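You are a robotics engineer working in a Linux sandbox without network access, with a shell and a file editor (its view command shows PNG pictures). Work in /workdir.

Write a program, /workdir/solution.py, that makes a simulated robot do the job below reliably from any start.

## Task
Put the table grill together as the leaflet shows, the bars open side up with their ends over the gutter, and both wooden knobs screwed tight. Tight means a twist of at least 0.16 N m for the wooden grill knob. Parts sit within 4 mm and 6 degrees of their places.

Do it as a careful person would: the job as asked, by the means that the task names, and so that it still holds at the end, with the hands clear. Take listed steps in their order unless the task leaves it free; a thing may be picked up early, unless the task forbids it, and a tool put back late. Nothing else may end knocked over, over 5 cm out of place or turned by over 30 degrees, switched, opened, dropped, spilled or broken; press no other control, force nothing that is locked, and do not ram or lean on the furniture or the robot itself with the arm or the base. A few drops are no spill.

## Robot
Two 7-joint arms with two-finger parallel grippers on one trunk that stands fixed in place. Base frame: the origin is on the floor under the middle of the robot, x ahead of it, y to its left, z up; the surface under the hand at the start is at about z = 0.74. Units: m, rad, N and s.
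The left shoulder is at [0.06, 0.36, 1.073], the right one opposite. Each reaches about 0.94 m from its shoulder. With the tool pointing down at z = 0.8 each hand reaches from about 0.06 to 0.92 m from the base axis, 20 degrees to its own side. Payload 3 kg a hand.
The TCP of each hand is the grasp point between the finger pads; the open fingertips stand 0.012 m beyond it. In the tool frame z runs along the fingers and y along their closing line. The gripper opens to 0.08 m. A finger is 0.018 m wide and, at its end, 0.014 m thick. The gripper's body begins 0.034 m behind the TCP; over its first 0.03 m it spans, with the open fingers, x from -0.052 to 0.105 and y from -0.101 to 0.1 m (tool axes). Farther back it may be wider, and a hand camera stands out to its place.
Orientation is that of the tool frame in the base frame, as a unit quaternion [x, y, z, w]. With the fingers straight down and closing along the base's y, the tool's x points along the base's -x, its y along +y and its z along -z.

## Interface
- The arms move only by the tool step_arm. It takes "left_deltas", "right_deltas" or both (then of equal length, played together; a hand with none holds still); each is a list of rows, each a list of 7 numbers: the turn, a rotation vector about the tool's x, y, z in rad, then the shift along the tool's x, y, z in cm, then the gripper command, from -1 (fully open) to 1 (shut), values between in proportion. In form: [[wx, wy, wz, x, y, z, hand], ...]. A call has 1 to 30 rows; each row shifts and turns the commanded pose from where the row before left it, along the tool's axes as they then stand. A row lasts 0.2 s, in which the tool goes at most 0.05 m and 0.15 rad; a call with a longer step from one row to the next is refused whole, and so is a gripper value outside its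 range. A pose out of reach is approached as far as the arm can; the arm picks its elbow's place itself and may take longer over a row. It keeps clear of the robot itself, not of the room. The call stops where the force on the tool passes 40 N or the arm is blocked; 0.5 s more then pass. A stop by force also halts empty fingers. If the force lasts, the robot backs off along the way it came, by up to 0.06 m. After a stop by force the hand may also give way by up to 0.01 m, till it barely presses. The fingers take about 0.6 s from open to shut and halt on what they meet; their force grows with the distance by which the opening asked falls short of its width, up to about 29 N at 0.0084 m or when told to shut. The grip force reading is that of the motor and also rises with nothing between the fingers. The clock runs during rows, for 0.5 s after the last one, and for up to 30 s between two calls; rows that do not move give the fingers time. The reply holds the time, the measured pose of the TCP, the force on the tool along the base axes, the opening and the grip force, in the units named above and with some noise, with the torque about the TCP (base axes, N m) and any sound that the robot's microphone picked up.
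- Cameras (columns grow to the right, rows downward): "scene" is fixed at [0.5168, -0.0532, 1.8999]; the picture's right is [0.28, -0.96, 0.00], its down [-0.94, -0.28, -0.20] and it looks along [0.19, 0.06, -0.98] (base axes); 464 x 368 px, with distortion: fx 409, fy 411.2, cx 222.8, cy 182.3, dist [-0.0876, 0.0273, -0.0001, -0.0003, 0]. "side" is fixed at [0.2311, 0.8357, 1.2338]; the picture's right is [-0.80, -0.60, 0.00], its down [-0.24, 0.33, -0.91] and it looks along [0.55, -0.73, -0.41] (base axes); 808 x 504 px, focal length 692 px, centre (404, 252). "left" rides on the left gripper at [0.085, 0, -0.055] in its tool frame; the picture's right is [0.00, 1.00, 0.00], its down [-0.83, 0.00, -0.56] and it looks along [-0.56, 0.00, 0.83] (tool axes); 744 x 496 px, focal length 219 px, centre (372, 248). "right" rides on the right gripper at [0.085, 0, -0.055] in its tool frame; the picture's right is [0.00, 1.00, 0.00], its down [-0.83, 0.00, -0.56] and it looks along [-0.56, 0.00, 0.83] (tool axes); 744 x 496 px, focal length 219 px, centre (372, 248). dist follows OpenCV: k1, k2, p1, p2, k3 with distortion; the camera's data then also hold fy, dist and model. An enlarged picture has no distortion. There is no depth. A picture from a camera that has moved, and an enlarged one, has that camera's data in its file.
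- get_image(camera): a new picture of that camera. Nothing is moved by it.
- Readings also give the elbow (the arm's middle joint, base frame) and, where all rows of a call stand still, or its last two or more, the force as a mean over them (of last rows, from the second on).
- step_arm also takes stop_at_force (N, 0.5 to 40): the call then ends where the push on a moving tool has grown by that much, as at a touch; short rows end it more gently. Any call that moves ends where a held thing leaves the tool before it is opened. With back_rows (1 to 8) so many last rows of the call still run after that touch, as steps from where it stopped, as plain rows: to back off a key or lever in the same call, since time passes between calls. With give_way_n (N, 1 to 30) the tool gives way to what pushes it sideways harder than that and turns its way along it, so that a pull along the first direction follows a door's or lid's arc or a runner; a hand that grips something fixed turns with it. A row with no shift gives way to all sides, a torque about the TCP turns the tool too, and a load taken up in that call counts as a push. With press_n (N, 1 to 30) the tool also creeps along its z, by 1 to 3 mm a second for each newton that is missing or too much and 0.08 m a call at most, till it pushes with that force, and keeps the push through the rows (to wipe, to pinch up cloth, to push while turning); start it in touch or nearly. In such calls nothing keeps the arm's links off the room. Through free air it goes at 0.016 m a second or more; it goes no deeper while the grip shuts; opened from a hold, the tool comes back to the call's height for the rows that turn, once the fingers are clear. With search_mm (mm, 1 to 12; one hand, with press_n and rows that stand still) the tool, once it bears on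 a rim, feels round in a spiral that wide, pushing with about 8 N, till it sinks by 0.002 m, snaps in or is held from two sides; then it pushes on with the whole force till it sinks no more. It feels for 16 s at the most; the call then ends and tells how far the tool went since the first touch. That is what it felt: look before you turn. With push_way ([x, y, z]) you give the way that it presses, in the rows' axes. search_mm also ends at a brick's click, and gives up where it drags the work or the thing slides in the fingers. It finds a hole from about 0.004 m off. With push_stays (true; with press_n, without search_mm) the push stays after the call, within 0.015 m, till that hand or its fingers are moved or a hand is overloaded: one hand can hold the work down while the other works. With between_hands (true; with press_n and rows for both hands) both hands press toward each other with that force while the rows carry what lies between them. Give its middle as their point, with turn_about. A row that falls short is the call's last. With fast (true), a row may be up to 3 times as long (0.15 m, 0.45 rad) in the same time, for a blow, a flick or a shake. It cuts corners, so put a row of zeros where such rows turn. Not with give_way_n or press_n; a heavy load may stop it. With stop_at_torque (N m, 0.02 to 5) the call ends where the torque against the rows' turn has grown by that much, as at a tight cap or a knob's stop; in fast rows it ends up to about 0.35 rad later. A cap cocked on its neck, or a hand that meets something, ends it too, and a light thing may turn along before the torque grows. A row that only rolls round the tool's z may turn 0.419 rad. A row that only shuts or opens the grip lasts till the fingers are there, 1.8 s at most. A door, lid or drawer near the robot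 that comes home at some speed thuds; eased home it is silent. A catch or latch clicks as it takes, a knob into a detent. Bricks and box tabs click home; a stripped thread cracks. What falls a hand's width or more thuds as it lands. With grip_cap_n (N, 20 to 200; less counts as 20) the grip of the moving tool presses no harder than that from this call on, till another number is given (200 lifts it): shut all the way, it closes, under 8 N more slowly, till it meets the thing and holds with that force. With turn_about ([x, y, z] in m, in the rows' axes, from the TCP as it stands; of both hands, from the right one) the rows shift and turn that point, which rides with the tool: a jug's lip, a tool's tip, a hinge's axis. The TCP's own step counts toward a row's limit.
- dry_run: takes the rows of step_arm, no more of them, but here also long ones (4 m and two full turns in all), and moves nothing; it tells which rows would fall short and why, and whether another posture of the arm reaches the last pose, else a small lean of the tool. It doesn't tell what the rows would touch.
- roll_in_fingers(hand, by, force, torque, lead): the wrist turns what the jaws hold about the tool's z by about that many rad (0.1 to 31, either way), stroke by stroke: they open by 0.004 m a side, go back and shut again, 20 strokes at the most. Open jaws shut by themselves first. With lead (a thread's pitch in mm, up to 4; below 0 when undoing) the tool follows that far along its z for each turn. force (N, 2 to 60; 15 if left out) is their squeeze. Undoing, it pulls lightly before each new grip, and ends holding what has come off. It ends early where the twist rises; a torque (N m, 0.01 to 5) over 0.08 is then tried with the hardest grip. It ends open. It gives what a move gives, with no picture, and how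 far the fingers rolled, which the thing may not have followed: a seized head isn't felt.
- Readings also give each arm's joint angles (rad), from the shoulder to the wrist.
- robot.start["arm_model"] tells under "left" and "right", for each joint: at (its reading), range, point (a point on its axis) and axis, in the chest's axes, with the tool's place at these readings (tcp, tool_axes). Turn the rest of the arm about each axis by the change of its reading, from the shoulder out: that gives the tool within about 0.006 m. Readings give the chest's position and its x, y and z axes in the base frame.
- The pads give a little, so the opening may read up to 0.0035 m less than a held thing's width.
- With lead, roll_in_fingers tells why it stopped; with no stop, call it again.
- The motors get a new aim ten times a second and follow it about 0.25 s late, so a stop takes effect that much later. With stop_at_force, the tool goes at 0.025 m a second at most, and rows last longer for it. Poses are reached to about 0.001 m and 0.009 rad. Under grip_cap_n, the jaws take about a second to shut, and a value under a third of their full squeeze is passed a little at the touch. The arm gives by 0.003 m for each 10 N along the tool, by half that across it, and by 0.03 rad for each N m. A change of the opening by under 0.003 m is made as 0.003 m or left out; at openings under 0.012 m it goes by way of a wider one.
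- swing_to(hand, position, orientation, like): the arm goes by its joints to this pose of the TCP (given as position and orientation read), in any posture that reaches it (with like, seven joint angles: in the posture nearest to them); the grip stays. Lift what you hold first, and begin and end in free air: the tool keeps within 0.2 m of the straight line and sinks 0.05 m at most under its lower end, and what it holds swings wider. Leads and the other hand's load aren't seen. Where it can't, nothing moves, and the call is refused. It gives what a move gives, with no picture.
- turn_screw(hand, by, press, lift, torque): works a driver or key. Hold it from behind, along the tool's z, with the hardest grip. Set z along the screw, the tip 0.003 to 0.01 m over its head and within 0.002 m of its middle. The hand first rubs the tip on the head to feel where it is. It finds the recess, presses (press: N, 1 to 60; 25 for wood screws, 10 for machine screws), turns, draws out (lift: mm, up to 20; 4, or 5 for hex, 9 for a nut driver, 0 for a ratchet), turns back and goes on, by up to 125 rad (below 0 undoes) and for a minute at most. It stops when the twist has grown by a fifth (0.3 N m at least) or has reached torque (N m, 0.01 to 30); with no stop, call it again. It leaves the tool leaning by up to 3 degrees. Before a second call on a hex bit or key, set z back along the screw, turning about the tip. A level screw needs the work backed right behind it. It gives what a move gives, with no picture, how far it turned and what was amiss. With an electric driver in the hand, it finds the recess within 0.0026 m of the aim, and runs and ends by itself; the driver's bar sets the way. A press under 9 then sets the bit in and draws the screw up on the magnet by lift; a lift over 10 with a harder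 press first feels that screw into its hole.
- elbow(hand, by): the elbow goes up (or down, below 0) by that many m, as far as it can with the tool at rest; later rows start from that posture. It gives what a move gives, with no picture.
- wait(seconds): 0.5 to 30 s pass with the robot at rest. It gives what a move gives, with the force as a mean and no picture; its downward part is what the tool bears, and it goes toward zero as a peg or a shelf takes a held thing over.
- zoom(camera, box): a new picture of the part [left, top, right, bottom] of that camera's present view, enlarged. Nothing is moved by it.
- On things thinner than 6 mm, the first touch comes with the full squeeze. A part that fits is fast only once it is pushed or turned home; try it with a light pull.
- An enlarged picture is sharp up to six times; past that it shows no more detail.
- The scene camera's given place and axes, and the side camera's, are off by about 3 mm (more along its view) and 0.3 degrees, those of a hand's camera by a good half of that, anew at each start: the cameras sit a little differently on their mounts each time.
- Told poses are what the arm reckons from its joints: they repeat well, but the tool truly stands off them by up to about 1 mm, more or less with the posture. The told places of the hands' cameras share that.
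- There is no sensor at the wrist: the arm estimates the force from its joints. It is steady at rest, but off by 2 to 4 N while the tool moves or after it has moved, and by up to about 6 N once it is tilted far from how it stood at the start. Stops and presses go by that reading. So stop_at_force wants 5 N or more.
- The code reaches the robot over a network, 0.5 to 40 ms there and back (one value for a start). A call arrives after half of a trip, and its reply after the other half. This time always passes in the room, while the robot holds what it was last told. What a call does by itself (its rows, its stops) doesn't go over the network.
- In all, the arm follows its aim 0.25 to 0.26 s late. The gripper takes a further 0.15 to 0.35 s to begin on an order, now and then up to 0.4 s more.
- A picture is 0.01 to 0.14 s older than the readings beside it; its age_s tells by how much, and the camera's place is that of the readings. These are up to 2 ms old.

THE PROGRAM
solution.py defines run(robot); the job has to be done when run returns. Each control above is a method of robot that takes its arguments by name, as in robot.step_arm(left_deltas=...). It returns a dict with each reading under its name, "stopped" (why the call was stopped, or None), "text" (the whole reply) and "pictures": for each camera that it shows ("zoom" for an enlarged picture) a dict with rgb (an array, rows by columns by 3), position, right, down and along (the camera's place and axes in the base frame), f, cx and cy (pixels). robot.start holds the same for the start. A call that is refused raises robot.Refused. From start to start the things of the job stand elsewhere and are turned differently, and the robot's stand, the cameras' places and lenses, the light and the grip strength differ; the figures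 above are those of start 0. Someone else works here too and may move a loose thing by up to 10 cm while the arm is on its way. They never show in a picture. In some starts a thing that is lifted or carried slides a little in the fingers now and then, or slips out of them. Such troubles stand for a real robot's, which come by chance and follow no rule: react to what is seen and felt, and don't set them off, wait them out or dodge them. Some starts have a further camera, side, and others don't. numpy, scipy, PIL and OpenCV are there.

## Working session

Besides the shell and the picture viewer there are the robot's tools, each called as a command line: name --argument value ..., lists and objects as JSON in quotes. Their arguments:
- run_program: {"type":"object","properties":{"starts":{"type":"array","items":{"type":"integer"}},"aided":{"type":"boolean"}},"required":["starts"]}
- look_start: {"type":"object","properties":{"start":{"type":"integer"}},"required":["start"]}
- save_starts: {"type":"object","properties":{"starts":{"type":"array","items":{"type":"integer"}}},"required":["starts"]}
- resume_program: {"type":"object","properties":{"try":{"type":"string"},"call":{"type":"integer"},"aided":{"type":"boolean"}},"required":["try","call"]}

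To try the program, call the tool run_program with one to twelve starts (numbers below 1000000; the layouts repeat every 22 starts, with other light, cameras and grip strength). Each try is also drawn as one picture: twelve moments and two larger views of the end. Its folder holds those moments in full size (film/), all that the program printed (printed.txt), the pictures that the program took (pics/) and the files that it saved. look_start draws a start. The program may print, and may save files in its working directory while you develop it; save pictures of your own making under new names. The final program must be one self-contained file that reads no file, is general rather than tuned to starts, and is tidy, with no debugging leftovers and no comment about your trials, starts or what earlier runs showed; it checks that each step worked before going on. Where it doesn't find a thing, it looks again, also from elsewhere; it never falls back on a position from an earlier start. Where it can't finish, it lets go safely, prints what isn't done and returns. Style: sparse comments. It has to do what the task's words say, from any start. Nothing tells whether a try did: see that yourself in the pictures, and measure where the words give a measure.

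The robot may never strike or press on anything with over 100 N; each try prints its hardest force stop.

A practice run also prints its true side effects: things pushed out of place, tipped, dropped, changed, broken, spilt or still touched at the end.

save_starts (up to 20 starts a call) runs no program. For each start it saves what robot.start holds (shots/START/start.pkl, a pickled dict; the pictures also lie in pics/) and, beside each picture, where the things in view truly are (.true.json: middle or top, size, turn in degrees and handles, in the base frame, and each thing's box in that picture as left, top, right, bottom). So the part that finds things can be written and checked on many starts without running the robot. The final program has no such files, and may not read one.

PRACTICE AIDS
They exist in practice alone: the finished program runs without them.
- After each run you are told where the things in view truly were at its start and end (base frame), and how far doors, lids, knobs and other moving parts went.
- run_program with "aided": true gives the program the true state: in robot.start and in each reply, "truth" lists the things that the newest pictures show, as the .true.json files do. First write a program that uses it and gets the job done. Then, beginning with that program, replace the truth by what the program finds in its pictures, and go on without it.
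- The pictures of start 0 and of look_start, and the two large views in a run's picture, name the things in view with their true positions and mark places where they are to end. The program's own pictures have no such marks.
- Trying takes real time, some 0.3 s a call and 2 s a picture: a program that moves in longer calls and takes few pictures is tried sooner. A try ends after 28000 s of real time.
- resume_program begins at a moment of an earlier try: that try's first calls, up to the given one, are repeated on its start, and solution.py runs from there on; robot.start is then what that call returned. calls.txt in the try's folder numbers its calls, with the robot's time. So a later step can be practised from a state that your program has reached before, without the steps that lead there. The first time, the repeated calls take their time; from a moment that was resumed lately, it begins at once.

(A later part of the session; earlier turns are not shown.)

```bash
cd /workdir && cat src/50_plan.py
```

```text
# ---------------------------------------------------------------- grasps and plans

class Grasp:
    """The tool's pose in a part's frame, what the jaws span there, and how much it is to be avoided.

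    gaps are the ways to come down on the part: the room left beside it for the one finger and the other.
    Shutting may turn the part, into the grasp that this one becomes or, where that is open, by an unknown roll.
    """

    def __init__(self, T, width, cost, gaps):
        self.T, self.width, self.cost, self.gaps = T, width, cost, gaps
        self.wide = width + 2 * max(map(min, gaps))
        self.release = max(12, width + 4)
        self.becomes, self.rolls = self, False


SNUG = [(1.5, 1.5), (2.5, 2.5), (4, 4), (7, 7)]
LOPSIDED = SNUG + [pair[::way] for pair in ((1.5, 2.5), (1.5, 4.5), (2.5, 32.5)) for way in (1, -1)]


def grasps(kind, width, tip, cost=0, pitches=(0, 6, 12, 20, 28), side=LEVEL, gaps=SNUG):
    """Grasps from above with the fingertips at that point, once the part is turned by side."""
    found = []
    for flip, pitch, sign in itertools.product((0, 180), pitches, (-1, 1)):
        T = inv(side) @ tool_down(np.add(tip, (0, 0, pitch / 12)), flip, sign * pitch) @ shift(z=-12)
        if not any(np.allclose(twin @ T, grasp.T) for twin in kind.twins for grasp in found):
            found.append(Grasp(T, width, cost + pitch / 12, gaps))
    return found


def pinches(kind, width, y, z, openings):
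    """Grasps on an upright sheet of a long part: at its middle or, at need, off it."""
    gaps = [((opening - width) / 2,) * 2 for opening in openings]
    return grasps(kind, width, (0, y, z), gaps=gaps) + [
        grasp for x in (-42, 42) for grasp in grasps(kind, width, (x, y, z), 4, (0, 15), gaps=gaps)]


def righting(kind, width, y, z):
    """Pinches on the sheet of a part that leans over, which set it upright as they shut."""
    found = []
    for side in (turn('x', 25), turn('x', 45)):
        sheet = apply(side, box([0], (y - width / 2, y + width / 2), (z, kind.solid.high[2])))[:, 1]
        tip = np.array([0, sheet.mean(), bottom(kind.solid, side) + z - kind.solid.low[2]])
        for grasp in grasps(kind, np.ptp(sheet), tip, 2, (0, 12, 24), side, [(3, 3)]):
            grasp.becomes = Grasp(shift(*(0, y, z) - tip) @ side @ grasp.T, width, 0, [(3, 3)])
            found.append(grasp)
    return found


def across(kind, rolls, offsets):
    """Grasps over the whole width of a part that has rolled over, for passing it to the other hand."""
    found = []
    for side, x in itertools.product((turn('x', roll) for roll in rolls), offsets):
        corners = apply(side, kind.solid.corners)
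        low, high = corners.min(0), corners.max(0)
        tip = x, (low[1] + high[1]) / 2, max(low[2] + .5, high[2] - 18)
        found += grasps(kind, high[1] - low[1], tip, 4 + abs(x) / 40, (0, 20), side)
    for grasp in found:
        grasp.rolls = kind is not BRICK
    return found


AXIAL = grasps(KNOB, 32, (0, 0, 2), 0, (0,), turn('y', -90))[0]
GRASPS = {
    BODY: [grasp for sign in (-1, 1) for side, tips in ((LEVEL, box(range(-105, 106, 35), [86.5], [53])),
                                                        (turn('z', 90), box((-42, 42), [141.5], [66])))
           for tip in tips for grasp in grasps(BODY, 3, tip * (1, sign, 1), 0, (0, 12, 24), side, [(8.5, 8.5)])]
    + [grasp for u in (-162, 162) for grasp in grasps(BODY, 40, (u, 0, 51), 2, (0, 12))],
    BRICK: [grasp for z, cost in ((-2.5, 0), (2, .5), (4.5, 2)) for grasp in grasps(BRICK, 45, (0, 0, z), cost, gaps=LOPSIDED)],
    BEARER: pinches(BEARER, 4, 0, 2.5, (12, 18)),
    GUTTER: pinches(GUTTER, 2.4, 13.5, -2, (8, 12)),
    BAR: pinches(BAR, 2, 10.9, 1.6, (8,)),
    # A lying knob taken aslant from its head's side can be stood on its stud by the same hand.
    KNOB: ([Grasp(tool_down((12, 0, 2), 0, -pitch), 32, cost, SNUG) for pitch, cost in ((45, 0), (40, .3), (35, .6))]
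           + grasps(KNOB, 24, (-17, 0, -12), 0, (0, 15)) + grasps(KNOB, 32, (11, 0, -12), 0, (0, 15))
           + grasps(KNOB, 52, (0, 0, -10), 2, (0,), turn('z', 90)) + [AXIAL]
           + grasps(KNOB, 24, (0, 0, 8), 1, (0, 30), turn('y', 90))),
}
RESCUES = {
    BRICK: across(BRICK, [90], (0, 30)),
    BEARER: righting(BEARER, 4, 0, 2.5) + across(BEARER, (70, 90, 110), (0, -42, 42)),
    GUTTER: righting(GUTTER, 2.4, 13.5, -2) + across(GUTTER, (70, 90, 110, 180), (0, -25, 25)),
    BAR: righting(BAR, 2, 10.9, 1.6) + across(BAR, range(60, 181, 20), (0, -35, 35)),
}


class Slot:
    """A part's place in the body's frame."""

    def __init__(self, kind, T):
        self.kind, self.T = kind, T
        # Where a wall is too near for the fingers, a brick is set on one edge and let go leaning.
        leans = (0, 5, -5, 8, -8, 11, -11) if kind is BRICK else (0,)
        edges = [shift(0, -22.5 * np.sign(lean), -12.5) for lean in leans]
        self.releases = [T @ edge @ turn('x', lean) @ inv(edge) for lean, edge in zip(leans, edges)]

        walls = box((.35 * T[0, 3], .83 * T[0, 3]) if kind is KNOB else (-145, 145), (-90, 90), (20, 82))
        self.surroundings = np.r_[apply(T, kind.solid.corners), apply(raised(T, 40), kind.solid.corners), walls]
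        self.slack = 11 if kind is KNOB else 4.5
        self.hops = [(0, 0)] + [(size * u, size * v) for size in (1, 1.8) for u, v in ((1, 0), (-1, 0), (0, 1), (0, -1))]

    def nearest(self, thing, body):
        """Of the part's like poses in this place, the one nearest to the thing's."""
        return min((self.T @ twin for twin in self.kind.twins), key=lambda T: gap(body.T @ T, thing.T)[1])

    def miss(self, thing, body):
        """How far, and by what angle, the thing is off this place."""
        between = inv(body.T @ self.nearest(thing, body)) @ thing.T
        if self.kind is KNOB:
            return norm(between[:3, 3]), np.degrees(np.arccos(min(1, between[0, 0])))
        step = step_between(LEVEL, between)
        # A bar's roll shows poorly, and its notches leave it none.
        return norm(step[:3]), np.degrees(norm(step[3:] * (.5 if self.kind is BAR else 1, 1, 1)))

    def offside(self, thing, body):
        """How far the ends of a part that is still held are from where they can drop into place."""
        ends = box((thing.solid.low[0], thing.solid.high[0]), [0], [0])
        off = apply(thing.T, ends) - apply(body.T @ self.nearest(thing, body), ends)
        return max(norm(off[:, :2], axis=1).max() - 1.5 - 2 * (self.kind is BRICK), off[:, 2].max() - self.slack,
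                   np.ptp(off[:, 2]) - 3 if self.kind is not KNOB else 0)

    def holds(self, thing, body):
        """Whether the part sits here; a knob need only be on its stud."""
        far, angle = self.miss(thing, body)
        return far < 12 and angle < 12 if self.kind is KNOB else far < 3.3 and angle < 4.8


STEPS = [
    [Slot(BRICK, shift(u, 0, 32.5) @ turn('z', 90)) for u in (-94.5, 94.5)],
    [Slot(BRICK, shift(u, 0, 32.5) @ turn('z', 90)) for u in (-31.5, 31.5)],
    [Slot(BEARER, shift(0, v, z)) for v, z in ((72, 77), (-72, 71))],
    [Slot(GUTTER, shift(0, -103.5, 57))],
    [Slot(BAR, shift(u, -6.4, 87.4) @ turn('z', 90) @ turn('y', -2.4)) for u in range(-105, 106, 42)],
    [Slot(KNOB, shift(u, 0, EAR_TOP + 26) @ turn('y', -90)) for u in (-STUD_U, STUD_U)],
]


def hand_room(T, opening, things, floor):
    """The clearance of the hand, and of the space that its jaws shut on, from the things, the floor and the table's back."""
    solid = hand_solid(opening)
    corners = apply(T, solid.corners)
    heights = corners[:, 2] - np.where(solid.corners[:, 2] > -10, floor - 1.5, TABLE + 18)
    room = clearance(solid, T, things, min(6, heights.min(), TABLE_BACK - corners[:, 0].max()))
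    return clearance(jaw_space(opening), T, things, room) if room > -.3 and opening > 20 else room


def tightness(room):
    return np.inf if room < -.3 else 3 / max(room, .7) - .5 + 4 * max(0, .7 - room)


def first(items):
    return items[0]


def pose_cost(arm, T):
    return arm.strain(T) + 6 * abs(T[2, 1]) if T[2, 2] < -.54 else np.inf


def overhang(T, ground):
    """How far the palm reaches beyond the ground that the parts stood on, where there may be taller things."""
    return max(0, (apply(T, box([0], (-101, 101), [-34]))[:, :2] @ ground[:, :2].T + ground[:, 2]).max())


def take_cost(arm, thing, grasp, things, ground):
    """The cost of taking a thing so, and the tool's pose and opening to do it with."""
    best, base = (np.inf, None, None), pose_cost(arm, thing.T @ grasp.T) + grasp.cost
    if base < np.inf:
        others = [other for other in things if other is not thing]
        floor = bottom(thing.solid, thing.T)
        for a, b in grasp.gaps[::-1]:
            T, opening = thing.T @ grasp.T @ shift(y=(a - b) / 2), grasp.width + a + b
            cost = base + abs(a - b) / 40 + overhang(T, ground) / (8 if thing.kind is BRICK else 80)
            if cost + tightness(min(a, b) + .5) < best[0]:
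                cost += tightness(min(hand_room(T, opening, others, floor), min(a, b) + .5))
                best = min(best, (cost, T, opening), key=first)
    return best


def give_cost(arm, slot, body, grasp, things):
    """The cost of leaving a part in that slot, and the tool's pose for it."""
    best = np.inf, None
    tools = [body.T @ release @ twin @ grasp.T for release in slot.releases for twin in slot.kind.twins]
    for cost, T in sorted(((pose_cost(arm, T), T) for T in tools), key=first):
        for drop in (0, 1.5, 3):
            if cost + drop / 2 < best[0]:
                room = hand_room(raised(T, drop), grasp.release - 2, things, TABLE)
                best = min(best, (cost + drop / 2 + tightness(room), raised(T, drop)), key=first)
    return best


def meeting(tools, ceiling, body):
    """The cost and pose of a part in free air in which each arm reaches its tool pose in the part's frame."""
    left, right = (tools[arm][:3, 2] for arm in sorted(tools, key=lambda arm: -arm.side))
    level = pose(axes=Rotation.align_vectors([0, 1, 0], right - left)[0].as_matrix())
    options = []
    for yaw, lean, roll in itertools.product((0, -25, 25), (0, -25, 25), range(0, 360, 30)):
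        R = turn('z', yaw) @ turn('x', lean) @ turn('y', roll) @ level
        if max((R @ T)[2, 2] for T in tools.values()) < .2:
            low = min(bottom(hand_solid(50), R @ T) for T in tools.values())
            for place in ((660, 250), (660, -250), (640, 180), (640, -180), (660, 0)):
                M = shift(*place, ceiling + 20 - low) @ R
                cost = sum(max(arm.strain(M @ T), arm.strain(M @ T @ shift(z=-70))) for arm, T in tools.items())
                over = (abs(apply(inv(body.T), M[:3, 3])[:2]) < (200, 140)).all()
                options.append((cost + (M[2, 3] - TABLE) / 80 + over, M))
    return min(options + [(np.inf, None)], key=first)


class Route:
    """How a part gets into a slot: straight, or passed from hand to hand where its grasp won't do."""

    def __init__(self, job, slot):
        self.job, self.slot, self.kind, self.known = job, slot, slot.kind, {}

    def onward(self, arm, held, passes):
        """The cost from that hold on, and the other hand's (twin, grasp) if the part has to be passed."""
        if (arm, held, passes) not in self.known:
            if passes == 0:
                step = give_cost(arm, self.slot, self.job.body, held, self.job.things)[0], None
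            else:
                step = self.onward(arm, held, 0)
                step = step if step[0] < np.inf else self.passing(arm, held, passes)
            self.known[arm, held, passes] = step
        return self.known[arm, held, passes]

    def passing(self, arm, held, passes):
        other, options = self.job.rig.other(arm), []
        for grasp in GRASPS[self.kind]:
            cost = self.onward(other, grasp, passes - 1)[0] + grasp.cost + 5
            for twin in self.kind.twins[::6 if self.kind is KNOB else 1]:
                T = twin @ grasp.T
                if cost < np.inf and T[:3, 2] @ held.T[:3, 2] < .4:
                    room = clearance(hand_solid(grasp.wide), T, [Hand(held.wide, held.T)], 12)
                    options.append((cost + tightness(room / 2 - 2) - .5 * T[:3, 2] @ held.T[:3, 2], twin, grasp))
        for cost, twin, grasp in sorted(options, key=first)[:4]:
            if cost < np.inf:
                cost += meeting({arm: held.T, other: twin @ grasp.T}, self.job.ceiling, self.job.body)[0]
            if cost < np.inf:
                return cost, (twin, grasp)
        return np.inf, None

    def takes(self, things):
        """Each way to take one of the things: (cost, arm, thing, twin, grasp)."""
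        job = self.job
        for thing, arm in itertools.product(things, job.rig.arms):
            way, lying = norm(thing.place - job.body.place) / 300, thing.T
            others = [other for other in job.things if other is not thing]
            usable = list(itertools.product(self.kind.twins, GRASPS[self.kind]))
            if thing.tipped:
                usable += [(twin, grasp) for twin, grasp in itertools.product(self.kind.twins, RESCUES[self.kind])
                           if abs((lying @ twin @ grasp.T)[2, 1]) < .27]
            for twin, grasp in usable:
                cost = take_cost(arm, Thing(self.kind, lying @ twin), grasp, others, job.ground)[0]
                if cost < np.inf:
                    yield cost + way + job.misgiving(thing, lying @ twin @ grasp.T), arm, thing, twin, grasp

    def best_take(self, things):
        takes = sorted(self.takes(things), key=first)
        for passes in range(3):
            best = np.inf, None
            for cost, arm, thing, twin, grasp in takes:
                if cost + 5 * passes < best[0]:
                    cost += self.onward(arm, grasp.becomes, passes)[0]
                    best = min(best, (cost, (arm, thing, twin, grasp)), key=first)
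            if best[1]:
                break
        return best

    def best_shove(self, things, limit):
        """A short slide that makes one of the things cheaper to take than limit: (arm, tool pose, shift)."""
        job, best = self.job, (limit, None)
        for thing, length, angle in itertools.product(things * (self.kind is not BEARER), (15, 35, 65), range(0, 360, 45)):
            lying, others = thing.T, [other for other in job.things if other is not thing]
            move = length * turn('z', heading(lying[:3, 0]) + angle)[:3, 0]
            way = [shift(*share * move) @ lying for share in (0, .25, .5, .75, 1)]
            rooms = [clearance(thing.solid, T, others, 3) for T in way]
            if bottom(thing.solid, lying) < TABLE + 4:
                rooms = [min(room, job.room.around(apply(T, thing.solid.spots)).min()) for room, T in zip(rooms, way)]
            if min(rooms) > rooms[0] - 1:
                thing.T = way[-1]
                cost, thing.T = self.best_take([thing])[0] + 1 + length / 12, lying
                if cost < best[0]:
                    strain, arm, T = fingertip_on(job.rig.arms, thing, move, others, job.ground)
                    best = min(best, (cost + strain / 10, (arm, T, move)), key=first)
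        DEV.log('shove', limit, best[0], best[1] and (best[1][0].name, best[1][1][:3].T.ravel(), best[1][2]))  # DEV
        return best[1]

    def best_retreat(self, knob):
        """A take of a knob and a shift that brings it well back from its board's edge: (arm, twin, grasp, shift)."""
        job, lying = self.job, knob.T
        others = [other for other in job.things if other is not knob]

        def risk(move):
            midway, end = (clearance(knob.solid, shift(*share * move) @ lying, others, 30) for share in (.5, 1))
            margins = np.array([job.room.brink(knob, move) - 18, end - 16, 2 * midway - 6])
            return np.exp(-margins / 7).sum() + norm(move) / 80

        takes = sorted(self.takes([knob]), key=first)
        for move in sorted(grid((-70, -70), (70, 70), 10, 0), key=risk)[:8]:
            for cost, arm, _, twin, grasp in takes:
                there = take_cost(arm, Thing(KNOB, shift(*move) @ lying @ twin), grasp, others, job.ground)[0]
                if there < cost + 1 and move.any():
                    return arm, twin, grasp, move


def fingertip_on(arms, thing, move, others, ground):
    """The cost, arm and tool pose for pressing on the middle of a thing, in order to slide it by move."""
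    points = apply(thing.T, thing.solid.points)
    top = points[np.argsort(norm(points[:, :2] - thing.place[:2], axis=1))[:len(points) // 3], 2].max()
    options = []
    for arm, yaw, pitch in itertools.product(arms, range(0, 360, 30), (0, -15, 15, -30, 30)):
        T = tool_down((*thing.place[:2], top + abs(pitch) / 7), yaw, pitch) @ shift(z=-12)
        cost = abs(pitch) / 12 + max(pose_cost(arm, end) + overhang(end, ground) / 8 for end in (T, shift(*move) @ T))
        if cost < np.inf:
            cost += tightness(min(hand_room(end, 2, others, TABLE) for end in (T, shift(*move) @ T)))
        options.append((cost, arm, T))
    return min(options, key=first)


def resting_place(arm, things, room):
    """The tool's pose for setting its load down: where it was taken, or else on the nearest free spot."""
    load, spots = arm.load, grid((580, -560), (860, 560), 20, TABLE)
    spots = spots[room.around(spots) > 20]
    spots = spots[np.argsort(norm(spots - load.place, axis=1))]
    places = (shift(*spot) @ turn('z', yaw) @ rest for rest in load.kind.rests for spot in spots for yaw in range(0, 360, 30))
    for P in itertools.chain([load.origin], places):
        T = P @ inv(arm.in_hand)
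        free = P is load.origin or room.around(apply(P, load.solid.spots[:100])).min() > 8
        if (free and pose_cost(arm, T) < 6 and clearance(load.solid, P, things, 25) > (24 if P is not load.origin else 0)
                and hand_room(T, arm.grasp.release, things, bottom(load.solid, P)) > -.3):
            return T
    raise Trouble(f'there is nowhere to put the {load.kind.name} down')


def footing(places, yaw, room, parts):
    """For the body at each of those places: how far its feet are from any edge, and it from any part."""
    axes = turn('z', yaw)[:3, :3]
    feet = room.around(places[:, None] + box((-128, 128), (-73, 73), [0]) @ axes.T).min(1) - 11
    points = np.vstack([apply(part.T, part.solid.points[::12]) for part in parts] + [np.zeros(3)])
    local = abs((points[None] - places[:, None]) @ axes)[..., :2]
    sizes = np.where(points[:, 2:] > TABLE + 42, (192, 123), (143, 88))
    return np.minimum(feet, (local - sizes).max(2).min(1))


def station(arms, body, room, parts):
    """The pose of the body in which the hands reach all its places and it hinders the taking of no part."""
    left, right = arms
    points = np.vstack([apply(part.T, part.solid.points[::12]) for part in parts] + [np.zeros(3)])
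    holds = {part: [T for twin in part.kind.twins for grasp in GRASPS[part.kind]
                    for T in [part.T @ twin @ grasp.T] if T[2, 2] < -.96][::2] for part in parts}

    def spare(arm, T, point, yaw=0, pitch=0):
        return arm.posture(tool_down(apply(T, np.array(point)), yaw, pitch))[0]

    def awkwardness(T):
        reach = [spare(left, T, (u, 0, 100), 0, 6) for u in (-110, 110)]
        reach += [max(spare(arm, T, (u, 0, 110)) for arm in arms) for u in (-STUD_U, STUD_U)]
        if any(part.kind in (BRICK, BEARER, GUTTER) for part in parts):
            reach += [spare(right, T, (0, v, 90), 90, pitch) for v, pitch in ((72, 0), (-72, 0), (-118, 12))]
            reach += [spare(right, T, (u, 0, 45), 0, 6) for u in (-110, 110)]
        stand = footing(T[None, :3, 3], heading(T[:3, 0]), room, parts)[0]
        ears = (abs(apply(inv(T), points)[:, :2]) - (192, 20)).max(1).min()
        way, angle = gap(body.T, T)
        return (np.exp((16 - min(reach)) / 8) + np.exp((16 - stand) / 8) + np.exp((12 - ears) / 8)
                + way / 400 + angle / 150 + 1.5 * (T is not body.T))

    def hindrance(part, T):
        rooms = []
        for hold in holds[part]:
            rooms.append(clearance(hand_solid(30), hold, [Thing(BODY, T)], 10))
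            if rooms[-1] == 10:
                break
        return min(4, np.exp((6 - max(rooms + [0])) / 3))

    poses = [shift(x, y, body.place[2]) @ turn('z', yaw)
             for x in range(610, 711, 10) for y in range(-160, 121, 10) for yaw in (-90, 90)
             if abs(wrap(yaw - heading(body.T[:3, 0]))) < 110]
    best = np.inf, body.T
    for cost, T in sorted(((awkwardness(T), T) for T in poses + [body.T]), key=first):
        if cost < best[0]:
            best = min(best, (cost + sum(hindrance(part, T) - hindrance(part, shift(z=-1000)) for part in parts), T), key=first)
    return best[1]


def body_way(body, goal, room, parts):
    """Poses that slide the body to the goal, in each as near to it as there is room for."""
    yaw, angle = heading(body.T[:3, 0]), wrap(heading(goal[:3, 0]) - heading(body.T[:3, 0]))
    way, places = [body.T], grid((600, -200), (820, 200), 6, body.place[2])
    for turned in np.arange(0, angle, np.copysign(15, angle))[:-1]:
        stand = np.minimum(*(footing(places, yaw + turned + a, room, parts) for a in (0, np.copysign(10, angle))))
        cost = np.exp((16 - stand) / 6) + norm(places - goal[:3, 3], axis=1) / 40
        way.append(shift(*places[np.argmin(cost + norm(places - way[-1][:3, 3], axis=1) / 100)]) @ turn('z', yaw + turned))
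    return way + [goal]


def sampled(way, length, angle):
    """Poses along the way, at most that far apart, with its corners rounded and its ends eased."""
    steps = []
    for A, B in zip(way, way[1:]):
        count = int(np.divide(gap(A, B), (length, angle)).max()) + 1
        steps += [step_between(A, B) / count] * count
    window = np.hanning(int(12 / angle) + 3)[1:-1]
    steps = np.transpose([np.convolve(column, window / window.sum()) for column in np.transpose(steps)])
    return list(itertools.accumulate(steps, nudged, initial=way[0]))[1:]


def wall_grips(arms, way, things, misgiving):
    """A grasp on the body's walls for each hand, with which both can follow the way."""
    poses, options = way[:1] + sampled(way, 80, 30), []
    for arm in arms:
        options.append([])
        for grasp in GRASPS[BODY]:
            strains = [arm.strain(T @ grasp.T) for T in poses]
            rolls = [arm.posture(T @ grasp.T)[2] for T in poses]
            if max(strains) < np.inf and abs(np.diff(rolls)).max() < 90:
                cost = max(strains) + grasp.cost + tightness(hand_room(way[0] @ grasp.T, grasp.wide, things, TABLE))
                options[-1].append((cost + misgiving(way[0] @ grasp.T), grasp))
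    pairs = []
    for (a, left), (b, right) in itertools.product(*options):
        apart = norm(left.T[:3, 3] - right.T[:3, 3])
        abreast = min((T @ left.T)[1, 3] - (T @ right.T)[1, 3] for T in poses)
        offset = norm(left.T[:2, 3] + right.T[:2, 3]) / 2
        if apart > 150 and abreast > 60 and a + b < np.inf:
            pairs.append((a + b + offset / 60 + 150 / abreast, left, right))
    for _, left, right in sorted(pairs, key=first):
        if clearance(hand_solid(20), left.T, [Hand(20, right.T)], 40) > 35:
            return dict(zip(arms, (left, right)))
    return {}


class Hand:
    def __init__(self, opening, T):
        self.solid, self.T = hand_solid(opening), T
```

```bash
cd /workdir && sed -n 1,290p src/60_job.py
```

```text
# ---------------------------------------------------------------- the job

class Job:
    def __init__(self, robot):
        self.rig = Rig(robot)
        self.body = self.room = self.ground = None
        self.parts, self.failed = [], []
        self.filled, self.tight = {}, set()
        self.retreats = 0

    @property
    def things(self):
        held = [arm.load for arm in self.rig.arms]
        return [thing for thing in [self.body] + self.parts if thing and thing not in held]

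    @property
    def loose(self):
        return [part for part in self.things[1:] if part not in self.filled.values()]

    @property
    def aboard(self):
        """The parts that lie in or on the body, in their places or not."""
        return [part for part in self.things[1:] if bottom(part.solid, part.T) > TABLE + 15
                and (abs(apply(inv(self.body.T), part.place)[:2]) < (192, 123)).all()]

    @property
    def ceiling(self):
        return max([TABLE + 88] + [apply(thing.T, thing.solid.corners)[:, 2].max() for thing in self.things])

    @property
    def undone(self):
        return [slot for step in STEPS for slot in step if slot not in (self.tight if slot.kind is KNOB else self.filled)]

    @property
    def carrier(self):
        return next((arm for arm in self.rig.arms if arm.load), None)

    # Moving about

    def aloft(self, arm, T):
        """That pose, raised till hand and load clear all that stands on the table."""
        low = bottom(hand_solid(80), T) - 8
        if arm.load:
            low = min(low, bottom(arm.load.solid, T @ arm.in_hand))
        return raised(T, max(0, self.ceiling + 12 - low))

    def travel(self, arm, goal):
        """Goes over everything to the goal: straight where the arm can follow, else by its joints and higher."""
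        way = [self.aloft(arm, arm.T), self.aloft(arm, goal), goal]
        if not arm.parked and not self.rig.shortfall(arm, way):
            return self.rig.move({arm: way}, 35 if arm.load else 45)
        self.rise(arm)
        self.rig.swing(arm, arm.overhead(goal))
        if 'other arm' in self.rig.shortfall(arm, way[1:]):
            raise Trouble('the other arm is in the way')
        self.rig.move({arm: way[1:]})

    def rise(self, arm):
        if arm.T[2, 3] < SWING_HEIGHT - 20:
            self.rig.play({arm: arm.through([self.aloft(arm, arm.T), arm.overhead(arm.T)])})
        arm.parked = False

    def park(self, arm):
        """Takes the hand to where its camera overlooks the grill; with a load, aside but still over the table."""
        if arm.load:
            self.travel(arm, self.aloft(arm, pose((700, 400 * arm.side, TABLE), arm.T[:3, :3])))
        elif not arm.parked:
            goal = tool_down((360, 420 * arm.side, TABLE + 280), -45 * arm.side, 30)
            self.rise(arm)
            self.rig.swing(arm, goal)
            self.rig.move({arm: [goal]})
            arm.parked = True

    def withdraw(self):
        """Takes the hands back and up from whatever they were at."""
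        rig = self.rig
        rig.play({arm: [arm.T] for arm in rig.arms})
        for arm in rig.arms:
            if arm.load and not arm.holds(arm.grasp):
                arm.load = None
            if not arm.load and arm.opening == 0:
                rig.grip({arm: min(80, 2 * round(arm.width / 2) + 8)})
            if not arm.load and not arm.parked:
                rig.play({arm: arm.through([arm.T @ shift(z=-45)], 15)})
        rig.play({arm: arm.through([self.aloft(arm, arm.T)], 15) for arm in rig.arms})

    # Looking

    def survey(self):
        """Finds the body and, with both hands free, all the parts that are not in their places yet."""
        rig = self.rig
        for arm in sorted(rig.arms, key=lambda arm: -arm.side * arm.T[1, 3]):
            self.park(arm)
        if not self.body:
            for arm in rig.arms:
                rig.calibrate(arm)
        free = [arm for arm in rig.arms if not arm.load]
        scene = rig.mosaic(TABLE_LOW, TABLE_HIGH)
        afar = [rig.look(arm, grid((540, -280), (940, 240), 100, TABLE + 40)) for arm in free]
        views = []
        aside = 12 * (self.body is not None) * RANDOM.uniform(-2, 2)
        for x, y, z, pitch, near in ((750, 330, 280, -12, 80), (700, 165, 260, -8, -120)):
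            for arm in free:
                self.travel(arm, tool_down((x - abs(aside), y * arm.side + aside, TABLE + z), 0, pitch))
                views.append(rig.look(arm, grid((540, near), (960, 600), 20, TABLE) * (1, arm.side, 1)))
        if self.body:
            self.fit_body([scene] + afar + views)
        if not self.body or self.body.match < BODY.merit:
            body = find_body(scene, afar + views, self.body, self.aboard)
            if body.match > max(BODY.merit - .05, self.body.match if self.body else 0):
                self.body = self.body or body
                self.shift_body(body.T)
            elif not self.body or self.body.match < BODY.merit - .1:
                raise Trouble('the body is not in sight')
        DEV.log('survey', DEV.say(self.body))  # DEV
        if self.carrier:
            return
        for view in [scene] + views[-2:]:
            balance_white(view, self.things)
        self.review([scene] + afar + views[-2:])
        known = [self.body, *self.filled.values()]
        self.parts = Search([scene] + views, known).run(self.loose)[1:]
        self.room = Room(scene, self.things)
        if self.ground is None:
            self.ground = ConvexHull(np.vstack([apply(t.T, t.solid.corners)[:, :2] for t in self.things])).equations
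        DEV.log('  parts', [sum(p.kind is k for p in self.parts) for k in PARTS], *['\n      ' + DEV.say(p) for p in self.parts if p not in known and DEV.off(p)])  # DEV
        DEV.show('survey', [scene] + views, self.things)  # DEV

    def review(self, views):
        """Strikes off the places that their parts have left."""
        covered = any(slot.kind is BAR for slot in self.filled)
        for slot, part in list(self.filled.items()):
            if covered and part.kind in (BRICK, BEARER):
                continue
            others = [thing for thing in self.things if thing is not part]
            there, anywhere = Thing(part.kind, part.T), Thing(part.kind, part.T)
            fit({there: resting(.7, .4, .5, .4)}, [copy.copy(view) for view in views], others)
            settle(anywhere, [copy.copy(view) for view in views], others, resting(1.5, 1, 1.5, 1.5), (3,))
            if part.kind in STEEL and anywhere.match < part.kind.merit - .08:
                lengthwise = spread((12, 1, 1), (1.5, 1, .7), part.T[:3, :3])
                settle(anywhere, [copy.copy(view) for view in views], others, lengthwise, (1.5, 3))
            DEV.log('  review', DEV.say(anywhere), slot.miss(anywhere, self.body), there.match)  # DEV
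            best = anywhere if anywhere.match > there.match + .08 else there
            if best.match < part.kind.merit - .3 or not slot.holds(best, self.body):
                print(f'a {part.kind.name} has left its place')
                DEV.log('!!!!!!!! TROUBLE review', DEV.say(best))  # DEV
                part.T = best.T
                del self.filled[slot]
                self.tight.discard(slot)

    def shift_body(self, T):
        for thing in self.aboard:
            thing.T = T @ inv(self.body.T) @ thing.T
        self.body.T = T

    def fit_body(self, views):
        body = Thing(BODY, self.body.T)
        settle(body, views, self.parts, resting(1.5, .4, .5, .1), (1.5, 4), BODY.merit)
        self.body.match = body.match
        if body.match > BODY.merit - .1:
            self.shift_body(body.T)
            for view in views:
                view.anchor()

    def sight_body(self, points=OUTLINE):
        """Fits the body anew to all three cameras' views of those points of it, and gives the views."""
        views = [self.rig.look(looker, apply(self.body.T, points), 15) for looker in (None, *self.rig.arms)]
        self.fit_body(views)
        DEV.log('  ', DEV.say(self.body))  # DEV
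        if self.body.match < BODY.merit - .1:
            DEV.show('nobody', views, [self.body], self.parts)  # DEV
            raise Trouble('the body is not where it was')
        return views

    def sight_part(self, arm, thing, views):
        """Adds a view from that hand, and fits the thing and its neighbours to all the views."""
        views.append(self.rig.look(arm, apply(thing.T, thing.solid.corners), 30))
        settle(thing, views, self.things, resting(1.5, 5 if thing.kind is KNOB else 1, 1.5, 1.5), (1.4, 3), .45)
        near = [part for part in self.loose if clearance(thing.solid, thing.T, [part], 40) < 40]
        fit({part: resting(1.5, 3 if part.kind is KNOB else 1, 1.5, 1.5) for part in [thing] + near}, views, self.things)
        fit({thing: spread(0, 0)}, views[-1:], self.things, blurs=[.7])
        DEV.log('  seen', DEV.say(thing))  # DEV
        if thing.match < thing.kind.merit - .2:
            DEV.show('gone', views, [thing], self.things)  # DEV
            raise Trouble(f'the {thing.kind.name} is not where it was')

    def sight_load(self, arm, views):
        """Finds how the load truly lies in the fingers."""
        load, axes = arm.load, arm.T[:3, :3]
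        load.T = arm.T @ arm.in_hand
        if arm.grasp.rolls:
            load.T = rolled_right([load], views, self.things, range(-30, 31, 15)).T
        settle(load, views, self.things, spread((2, .5, 1.5), (1.5, 2, .5), axes), (1.5, 3, 6), load.kind.merit - .08)
        DEV.log('  held', DEV.say(load), 'slid', step_between(arm.in_hand, inv(arm.T) @ load.T) * (1, 1, 1, 57, 57, 57))  # DEV
        DEV.show('held', views, [load, self.body], self.things)  # DEV
        if load.match < load.kind.merit - .2 or not arm.holds(arm.grasp):
            raise Trouble(f'the {load.kind.name} is not in the fingers as it should be')
        arm.in_hand = inv(arm.T) @ load.T

    # Handling

    def bring_body(self):
        """Slides the body with both hands to where all its places are in reach; tells whether it did."""
        rig, body, aboard = self.rig, self.body, self.aboard
        around = [part for part in self.loose if part not in aboard]
        goal = station(rig.arms, body, self.room, around)
        if goal is body.T:
            return False
        way = body_way(body, goal, self.room, around)
        grips = wall_grips(rig.arms, way, self.parts, functools.partial(self.misgiving, body))
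        DEV.log('body way', [(*map(int, T[:2, 3]), int(heading(T[:3, 0]))) for T in way], [g.T[:3, 3] for g in grips.values()])  # DEV
        if not grips:
            return False
        # These count only for as long as the body stays where it is.
        self.failed += [(body.place, body.T @ grasp.T) for grasp in grips.values()]
        self.park(rig.right)
        for arm, grasp in grips.items():
            arm.opening = grasp.wide
            self.travel(arm, raised(body.T @ grasp.T, 60))
        self.sight_body()
        rig.move({arm: [raised(body.T @ grasp.T, 22)] for arm, grasp in grips.items()}, within=1.2)
        for arm, grasp in grips.items():
            if rig.feel(arm, body.T @ grasp.T, 7, 3) > 4:
                raise Trouble('a finger met the body')
        rig.grip({arm: 0 for arm in rig.arms})
        if not all(arm.holds(grasp) for arm, grasp in grips.items()):
            raise Trouble('the body is not in the fingers')
        poses = sampled([body.T] + way[1:], 6, 1.5)
        held = {arm: inv(body.T) @ arm.T for arm in rig.arms}
        stopped = rig.play({arm: [T @ held[arm] for T in poses] for arm in rig.arms})
        DEV.log('slid', stopped, [(arm.width, arm.squeeze, arm.force, gap(arm.T, goal @ held[arm])) for arm in rig.arms])  # DEV
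        self.shift_body(min(poses, key=lambda T: sum(gap(arm.T, T @ held[arm])[0] for arm in rig.arms)))
        rig.grip({arm: grasp.wide for arm, grasp in grips.items()})
        rig.move({arm: [raised(arm.T, 60)] for arm in rig.arms})
        self.sight_body()
        if stopped:
            raise Trouble('the body did not follow')
        return True

    def reach_round(self, arm, thing, grasp):
        """Brings the open fingers down round the thing, as the hand's camera shows it."""
        rig, views = self.rig, []

        def aim():
            _, T, opening = take_cost(arm, thing, grasp, self.things, self.ground)
            if T is None:
                raise Trouble(f'there is no room to take the {thing.kind.name} so')
            arm.opening = opening
            return T

        self.failed.append((thing.place, thing.T @ grasp.T))
        self.park(rig.other(arm))
        self.travel(arm, raised(aim(), 110))
        self.sight_part(arm, thing, views)
        rig.move({arm: [raised(aim(), 42)]})
        self.sight_part(arm, thing, views)
        DEV.show('pick', views, [thing], self.things)  # DEV
        T = aim()
        between_jaws = unit(UP - T[2, 1] * T[:3, 1])
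        rig.move({arm: [shift(*between_jaws * (32 if thing.kind is KNOB else 22)) @ T]}, within=1)
        short = rig.feel(arm, T, 7, 2.5)
        DEV.log('  down', short, step_between(T, arm.T)[:3], arm.force, arm.width)  # DEV
        if short < 3:
            rig.grip({arm: 0})
            DEV.log('  shut', arm.width, arm.squeeze, arm.force)  # DEV
        if short >= 3 or not arm.holds(grasp):
            raise Trouble(f'the fingers did not get round the {thing.kind.name}')
        self.failed.pop()

    def pick(self, arm, thing, twin, grasp):
        thing.T = thing.T @ twin
        self.reach_round(arm, thing, grasp)
        thing.origin = thing.T
        arm.take(thing, grasp)
        self.rig.move({arm: [raised(arm.T, 30)]}, 15)

    def release(self, arm):
        arm.load = None
        self.rig.grip({arm: arm.grasp.release})
        self.rig.move({arm: [raised(arm.T, 60)]}, 20)

    def shove(self, arm, start, move):
        """Slides a part along the table under the shut fingertips."""
        rig, arm.opening = self.rig, 2
        self.park(rig.other(arm))
        self.travel(arm, raised(start, 25))
        if 3 < rig.feel(arm, raised(start, -9), 6, 1.5) < 15:
            pressed = raised(arm.T, -3)
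```

```bash
cd /workdir && sed -n 290,540p src/60_job.py; sed -n 170,200p src/10_shapes.py
```

```text
            pressed = raised(arm.T, -3)
            rig.play({arm: arm.through([pressed, shift(*move) @ pressed], 5)})
            DEV.log('  shoved', move, arm.force)  # DEV
        rig.move({arm: [raised(arm.T, 40)]}, 15)

    def secure_knobs(self):
        """Moves lying knobs back from the edge of their board, off which they would roll at the first jolt."""
        while self.retreats < 4:
            brinks = [(self.room.brink(part), part) for part in self.loose if part.kind is KNOB]
            brink, knob = min(brinks + [(np.inf, None)], key=first)
            retreat = brink < 2 and Route(self, STEPS[-1][0]).best_retreat(knob)
            DEV.log('brinks', [b for b, _ in brinks], retreat and (knob.place, retreat[0].name, retreat[2].T[:3, 3], retreat[3]))  # DEV
            if not retreat:
                return
            self.retreats += 1
            arm, twin, grasp, move = retreat
            knob.T = knob.T @ twin
            self.reach_round(arm, knob, grasp)
            goal = shift(*move) @ arm.T
            self.rig.move({arm: [raised(arm.T, 5), raised(goal, 5)]}, 10)
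            self.rig.feel(arm, raised(goal, -.5), 5, 1)
            knob.T = shift(*move) @ knob.T
            self.rig.grip({arm: grasp.wide})
            self.rig.move({arm: [raised(arm.T, 60)]}, 15)
            self.survey()

    def put_down(self, arm):
        """Sets the load down where it was taken, or else on a free part of the table."""
        T = resting_place(arm, self.things, self.room)
        self.park(self.rig.other(arm))
        self.travel(arm, raised(T, 30))
        short = self.rig.feel(arm, raised(T, -12), 5, 1.5)
        DEV.log('  put down', T[:3, 3], short)  # DEV
        self.release(arm)

    def pass_on(self, giver, twin, grasp):
        rig, taker, thing = self.rig, self.rig.other(giver), giver.load
        held, taken = inv(giver.in_hand), twin @ grasp.T
        cost, M = meeting({giver: held, taker: taken}, self.ceiling, self.body)
        if M is None:
            raise Trouble('the hands cannot meet')
        DEV.log('meeting', cost, M[:3, 3], [(a.name, (M @ T)[:3, 2], (M @ T)[:3, 0], a.posture(M @ T)) for a, T in ((giver, held), (taker, taken))])  # DEV
        taker.opening = grasp.wide
        self.park(taker)
        self.travel(giver, M @ held)
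        self.travel(taker, M @ taken @ shift(z=-90))
        self.sight_load(giver, [rig.look(arm, apply(thing.T, thing.solid.corners), 25) for arm in (taker, giver)])
        T = thing.T @ taken
        rig.move({taker: [T @ shift(z=-35)]}, within=1)
        short = rig.feel(taker, T, 7, 4)
        if short < 3:
            rig.grip({taker: 0})
        DEV.log('  in', short, step_between(T, taker.T)[:3], taker.force, giver.force, taker.width)  # DEV
        if short >= 3 or not taker.holds(grasp):
            raise Trouble('the hands did not meet')
        giver.load, thing.T = None, thing.T @ twin
        taker.take(thing, grasp)
        rig.grip({giver: giver.grasp.wide})
        rig.move({giver: [giver.T @ shift(z=-90)]}, 20)
        self.park(giver)

    def line_up(self, arm, slot):
        """Brings the load over its place as the cameras show both; gives the tool's pose for letting go."""
        rig = self.rig

        def aim():
            held = Grasp(inv(arm.in_hand), arm.grasp.width, 0, arm.grasp.gaps)
            T = give_cost(arm, slot, self.body, held, self.things)[1]
            if T is None:
                raise Trouble(f'the {slot.kind.name} cannot be put in as it is held')
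            return T

        self.park(rig.other(arm))
        self.travel(arm, raised(aim(), 34))
        for _ in range(4):
            self.sight_load(arm, self.sight_body(slot.surroundings))
            T = aim()
            far, angle = gap(arm.T, raised(T, 34))
            rig.move({arm: [raised(T, 34)]}, within=.9)
            if far < 5 and angle < 3:
                return T
        raise Trouble(f'the {slot.kind.name} does not stay put in the fingers')

    def lower(self, arm, T, slot):
        """Lets the load down to T, hopping it round about till it is felt and seen to be in."""
        rig, axes = self.rig, self.body.T[:3, :2]
        for offset in slot.hops:
            goal = shift(*axes @ offset) @ T
            if any(offset):
                up = raised(arm.T, 2.5)
                rig.play({arm: [up, pose((*goal[:2, 3], up[2, 3]), goal[:3, :3])]})
            short = rig.feel(arm, goal, 6, 1.5)
            DEV.log('  lowered', offset, short, step_between(goal, arm.T)[:3], arm.force)  # DEV
            if short < slot.slack:
                self.sight_load(arm, self.sight_body(slot.surroundings))
                DEV.log('  before', slot.offside(arm.load, self.body))  # DEV
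                if slot.offside(arm.load, self.body) < 3:
                    return True
                if short < 2:
                    break
        rig.move({arm: [raised(T, 34)]}, 15)

    def put_in(self, arm, slot):
        load = arm.load
        if not any(self.lower(arm, self.line_up(arm, slot), slot) for _ in range(3)):
            raise Trouble(f'the {slot.kind.name} does not go in')
        self.release(arm)
        load.T = self.body.T @ slot.nearest(load, self.body)
        load.T = raised(load.T, 8 * (slot.kind is KNOB))
        views = self.sight_body(slot.surroundings)
        settle(load, views, self.things, resting(1.5, 1, 1.5, 1.5), (1.5, 4), load.kind.merit - .08)
        DEV.log('  left', DEV.say(load), 'miss', slot.miss(load, self.body), (inv(self.body.T @ slot.T) @ load.T)[:3, 3])  # DEV
        DEV.show('left', views, [load, self.body], self.things)  # DEV
        if load.match < load.kind.merit - .22 or not slot.holds(load, self.body):
            raise Trouble(f'the {slot.kind.name} has not settled in its place')
        self.filled[slot] = load

    def tighten(self, slot):
        """Takes the knob on its stud from above and rolls it down till it is tight."""
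        rig, knob = self.rig, self.filled.pop(slot)
        upright = raised(self.body.T @ slot.T, knob.place[2] - (self.body.T @ slot.T)[2, 3])
        _, arm, knob.T = min(((arm.strain(upright @ twin @ AXIAL.T) - 2 * (not arm.parked), arm, upright @ twin)
                              for arm in rig.arms for twin in KNOB.twins), key=first)
        self.reach_round(arm, knob, AXIAL)
        rig.play({arm: [pose((*upright[:2, 3], arm.T[2, 3]), tool_down((0, 0, 0), heading(-arm.T[:3, 0]))[:3, :3])] * 2})
        # The knob slips in the fingers at a twist that goes with their strength.
        twist = float(np.clip(.0105 * arm.squeeze, 1.25 * TIGHT, 1.75 * TIGHT))
        for _ in range(5):
            reply = rig.call('roll_in_fingers', hand=arm.name, by=31, force=15, torque=twist, lead=PITCH)
            DEV.log('  rolled', step_between(upright @ AXIAL.T, arm.T)[:3], arm.force, arm.width)  # DEV
            if reply['stopped']:
                break
        for torque in DEV.torques: rig.call('roll_in_fingers', hand=arm.name, by=3, force=15, torque=torque, lead=PITCH)  # DEV
        rig.grip({arm: 50})
        rig.move({arm: [raised(arm.T, 60)]}, 20)
        knob.T = self.body.T @ slot.T
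        views = self.sight_body(slot.surroundings)
        settle(knob, views, self.things, resting(1, 0, 2, 1.5), (1.5, 3), .4)
        DEV.log('  left', DEV.say(knob), 'miss', slot.miss(knob, self.body), (inv(self.body.T @ slot.T) @ knob.T)[:3, 3])  # DEV
        seated = slot.holds(knob, self.body) and apply(inv(self.body.T @ slot.T), knob.place)[0] < 3
        if knob.match < KNOB.merit - .2 or not seated or 'torque' not in (reply['stopped'] or ''):
            raise Trouble('the knob has not gone down tight')
        self.filled[slot] = knob
        self.tight.add(slot)

    # The steps

    def misgiving(self, thing, T):
        """How much speaks against taking the thing with the tool in that pose, for having failed there."""
        return sum(3 + 5 * np.exp(-np.hypot(*np.divide(gap(T, tool), (8, 15))) ** 2)
                   for place, tool in self.failed if norm(place - thing.place) < 7)

    def fetch(self, route):
        """Takes up a part for the route's slot; one that is hemmed in is slid into the open first."""
        for _ in range(3):
            parts = [part for part in self.loose if part.kind is route.kind]
            if not parts:
                raise Trouble(f'no {route.kind.name} is in sight')
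            place = apply(self.body.T, route.slot.T[:3, 3])
            parts = sorted(set(parts) & set(self.aboard), key=lambda part: norm(part.place - place))[:1] or parts
            cost, take = route.best_take(parts)
            if not take or self.misgiving(take[1], LEVEL) > (1 if route.kind is BRICK else 5):
                shove = route.best_shove(parts, cost)
                if shove:
                    self.shove(*shove)
                    self.survey()
                    continue
            if take:
                DEV.log('plan', cost, take[0].name, take[1].place, take[3].T[:3, 3], take[3].T[:3, 2])  # DEV
                return self.pick(*take)
            if not self.bring_body():
                break
            route.known.clear()
        raise Trouble(f'no {route.kind.name} can be taken')

    def fill(self, slot):
        DEV.log('== fill', slot.kind.name, slot.T[:3, 3])  # DEV
        route = Route(self, slot)
        for part in self.loose:
            if part.kind is slot.kind and slot.holds(part, self.body):
                self.filled[slot] = part
                return
        if not self.carrier:
            self.fetch(route)
        for passes in (2, 1):
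            step = route.onward(self.carrier, self.carrier.grasp, passes)[1]
            if step:
                self.pass_on(self.carrier, *step)
        self.put_in(self.carrier, slot)

    def work(self):
        self.survey()
        if not self.filled and not self.carrier:
            self.secure_knobs()
            self.bring_body()
        begun = len(self.undone)
        for step in STEPS:
            slots = [slot for slot in step if slot in self.undone]
            if step is STEPS[-1] and len(self.undone) < begun:
                self.survey()
                if self.undone != slots:
                    raise Trouble('the grill is not ready for its knobs')
            for slot in sorted(slots, key=lambda slot: apply(self.body.T, slot.T[:3, 3])[1]):
                if slot not in self.filled:
                    self.fill(slot)
                if slot.kind is KNOB:
                    self.tighten(slot)
        self.survey()
        if self.undone:
            raise Trouble('the grill is not complete')
        self.stand_clear()

    def stand_clear(self):
        if self.carrier:
            self.put_down(self.carrier)
        for arm in sorted(self.rig.arms, key=lambda arm: -arm.side * arm.T[1, 3]):
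            self.park(arm)

    def give_up(self):
        for _ in range(3):
            try:
                self.withdraw()
                self.stand_clear()
                break
            except Trouble as trouble:
                print(trouble)
        missing = collections.Counter(slot.kind.name for slot in self.undone)
        print('Not done:', ', '.join(f'{count} x {name}' for name, count in missing.items()) or 'the last check')


def run(robot):
    job, setbacks = Job(robot), collections.Counter()
    while max(setbacks.values(), default=0) < 9:
        try:
            if setbacks:
                job.withdraw()
            if job.carrier and setbacks[len(job.undone)] >= 2:
                job.put_down(job.carrier)
            return job.work()
        except Trouble as trouble:
            print(trouble)
            DEV.log('!!!!!!!! TROUBLE', trouble)  # DEV
            setbacks[len(job.undone)] += 1
    job.give_up()

FOREARM = Solid([lathe([(60, -60), (60, 430)], sides=8)], step=40)


class FingerPads:
    """The edges of the open finger pads that the hand's own camera sees."""
    radius = 55

    def __init__(self):
        x, root, tip = 8.74, -6.23, 8.82
        lines = [((x, 41, tip), (x, 53, tip)), ((x, 49.43, -5), (x, 49.43, 8)), ((x, 54.24, -3), (x, 54.24, 8)),
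                 ((x, 41, root), (x, 48, root)), ((-x, 41, root), (-x, 48, root)), ((8, 48.47, root), (-8, 48.47, root))]
        lines += [((s * 8, 40, root), (s * 4, 40, root)) for s in (-1, 1)]
        lines += [((s * x, 40, -6), (s * x, 40, -1)) for s in (-1, 1)]
        lines = np.array(lines)
        lines = np.r_[lines, lines * (1, -1, 1)]
        self.points = np.vstack([np.linspace(a, b, 8) for a, b in lines])
        self.tangents = np.repeat(unit(lines[:, 1] - lines[:, 0]), 8, axis=0)
        self.solid = self

    def outline(self, eye, stride=1):
        return np.arange(len(self.points))


class Kind:
    """twins: turns that leave it the same; rests: ways it can lie, the usual first; tint: see likeness();
    merit: how well a picture has to match for the thing to be taken as there."""

    def __init__(self, name, solid, count, twins, rests, tint, merit):
        self.name, self.solid, self.count, self.twins, self.tint, self.merit = name, solid, count, twins, tint, merit
        self.rests = [shift(z=-apply(R, solid.corners)[:, 2].min()) @ R for R in rests]
```

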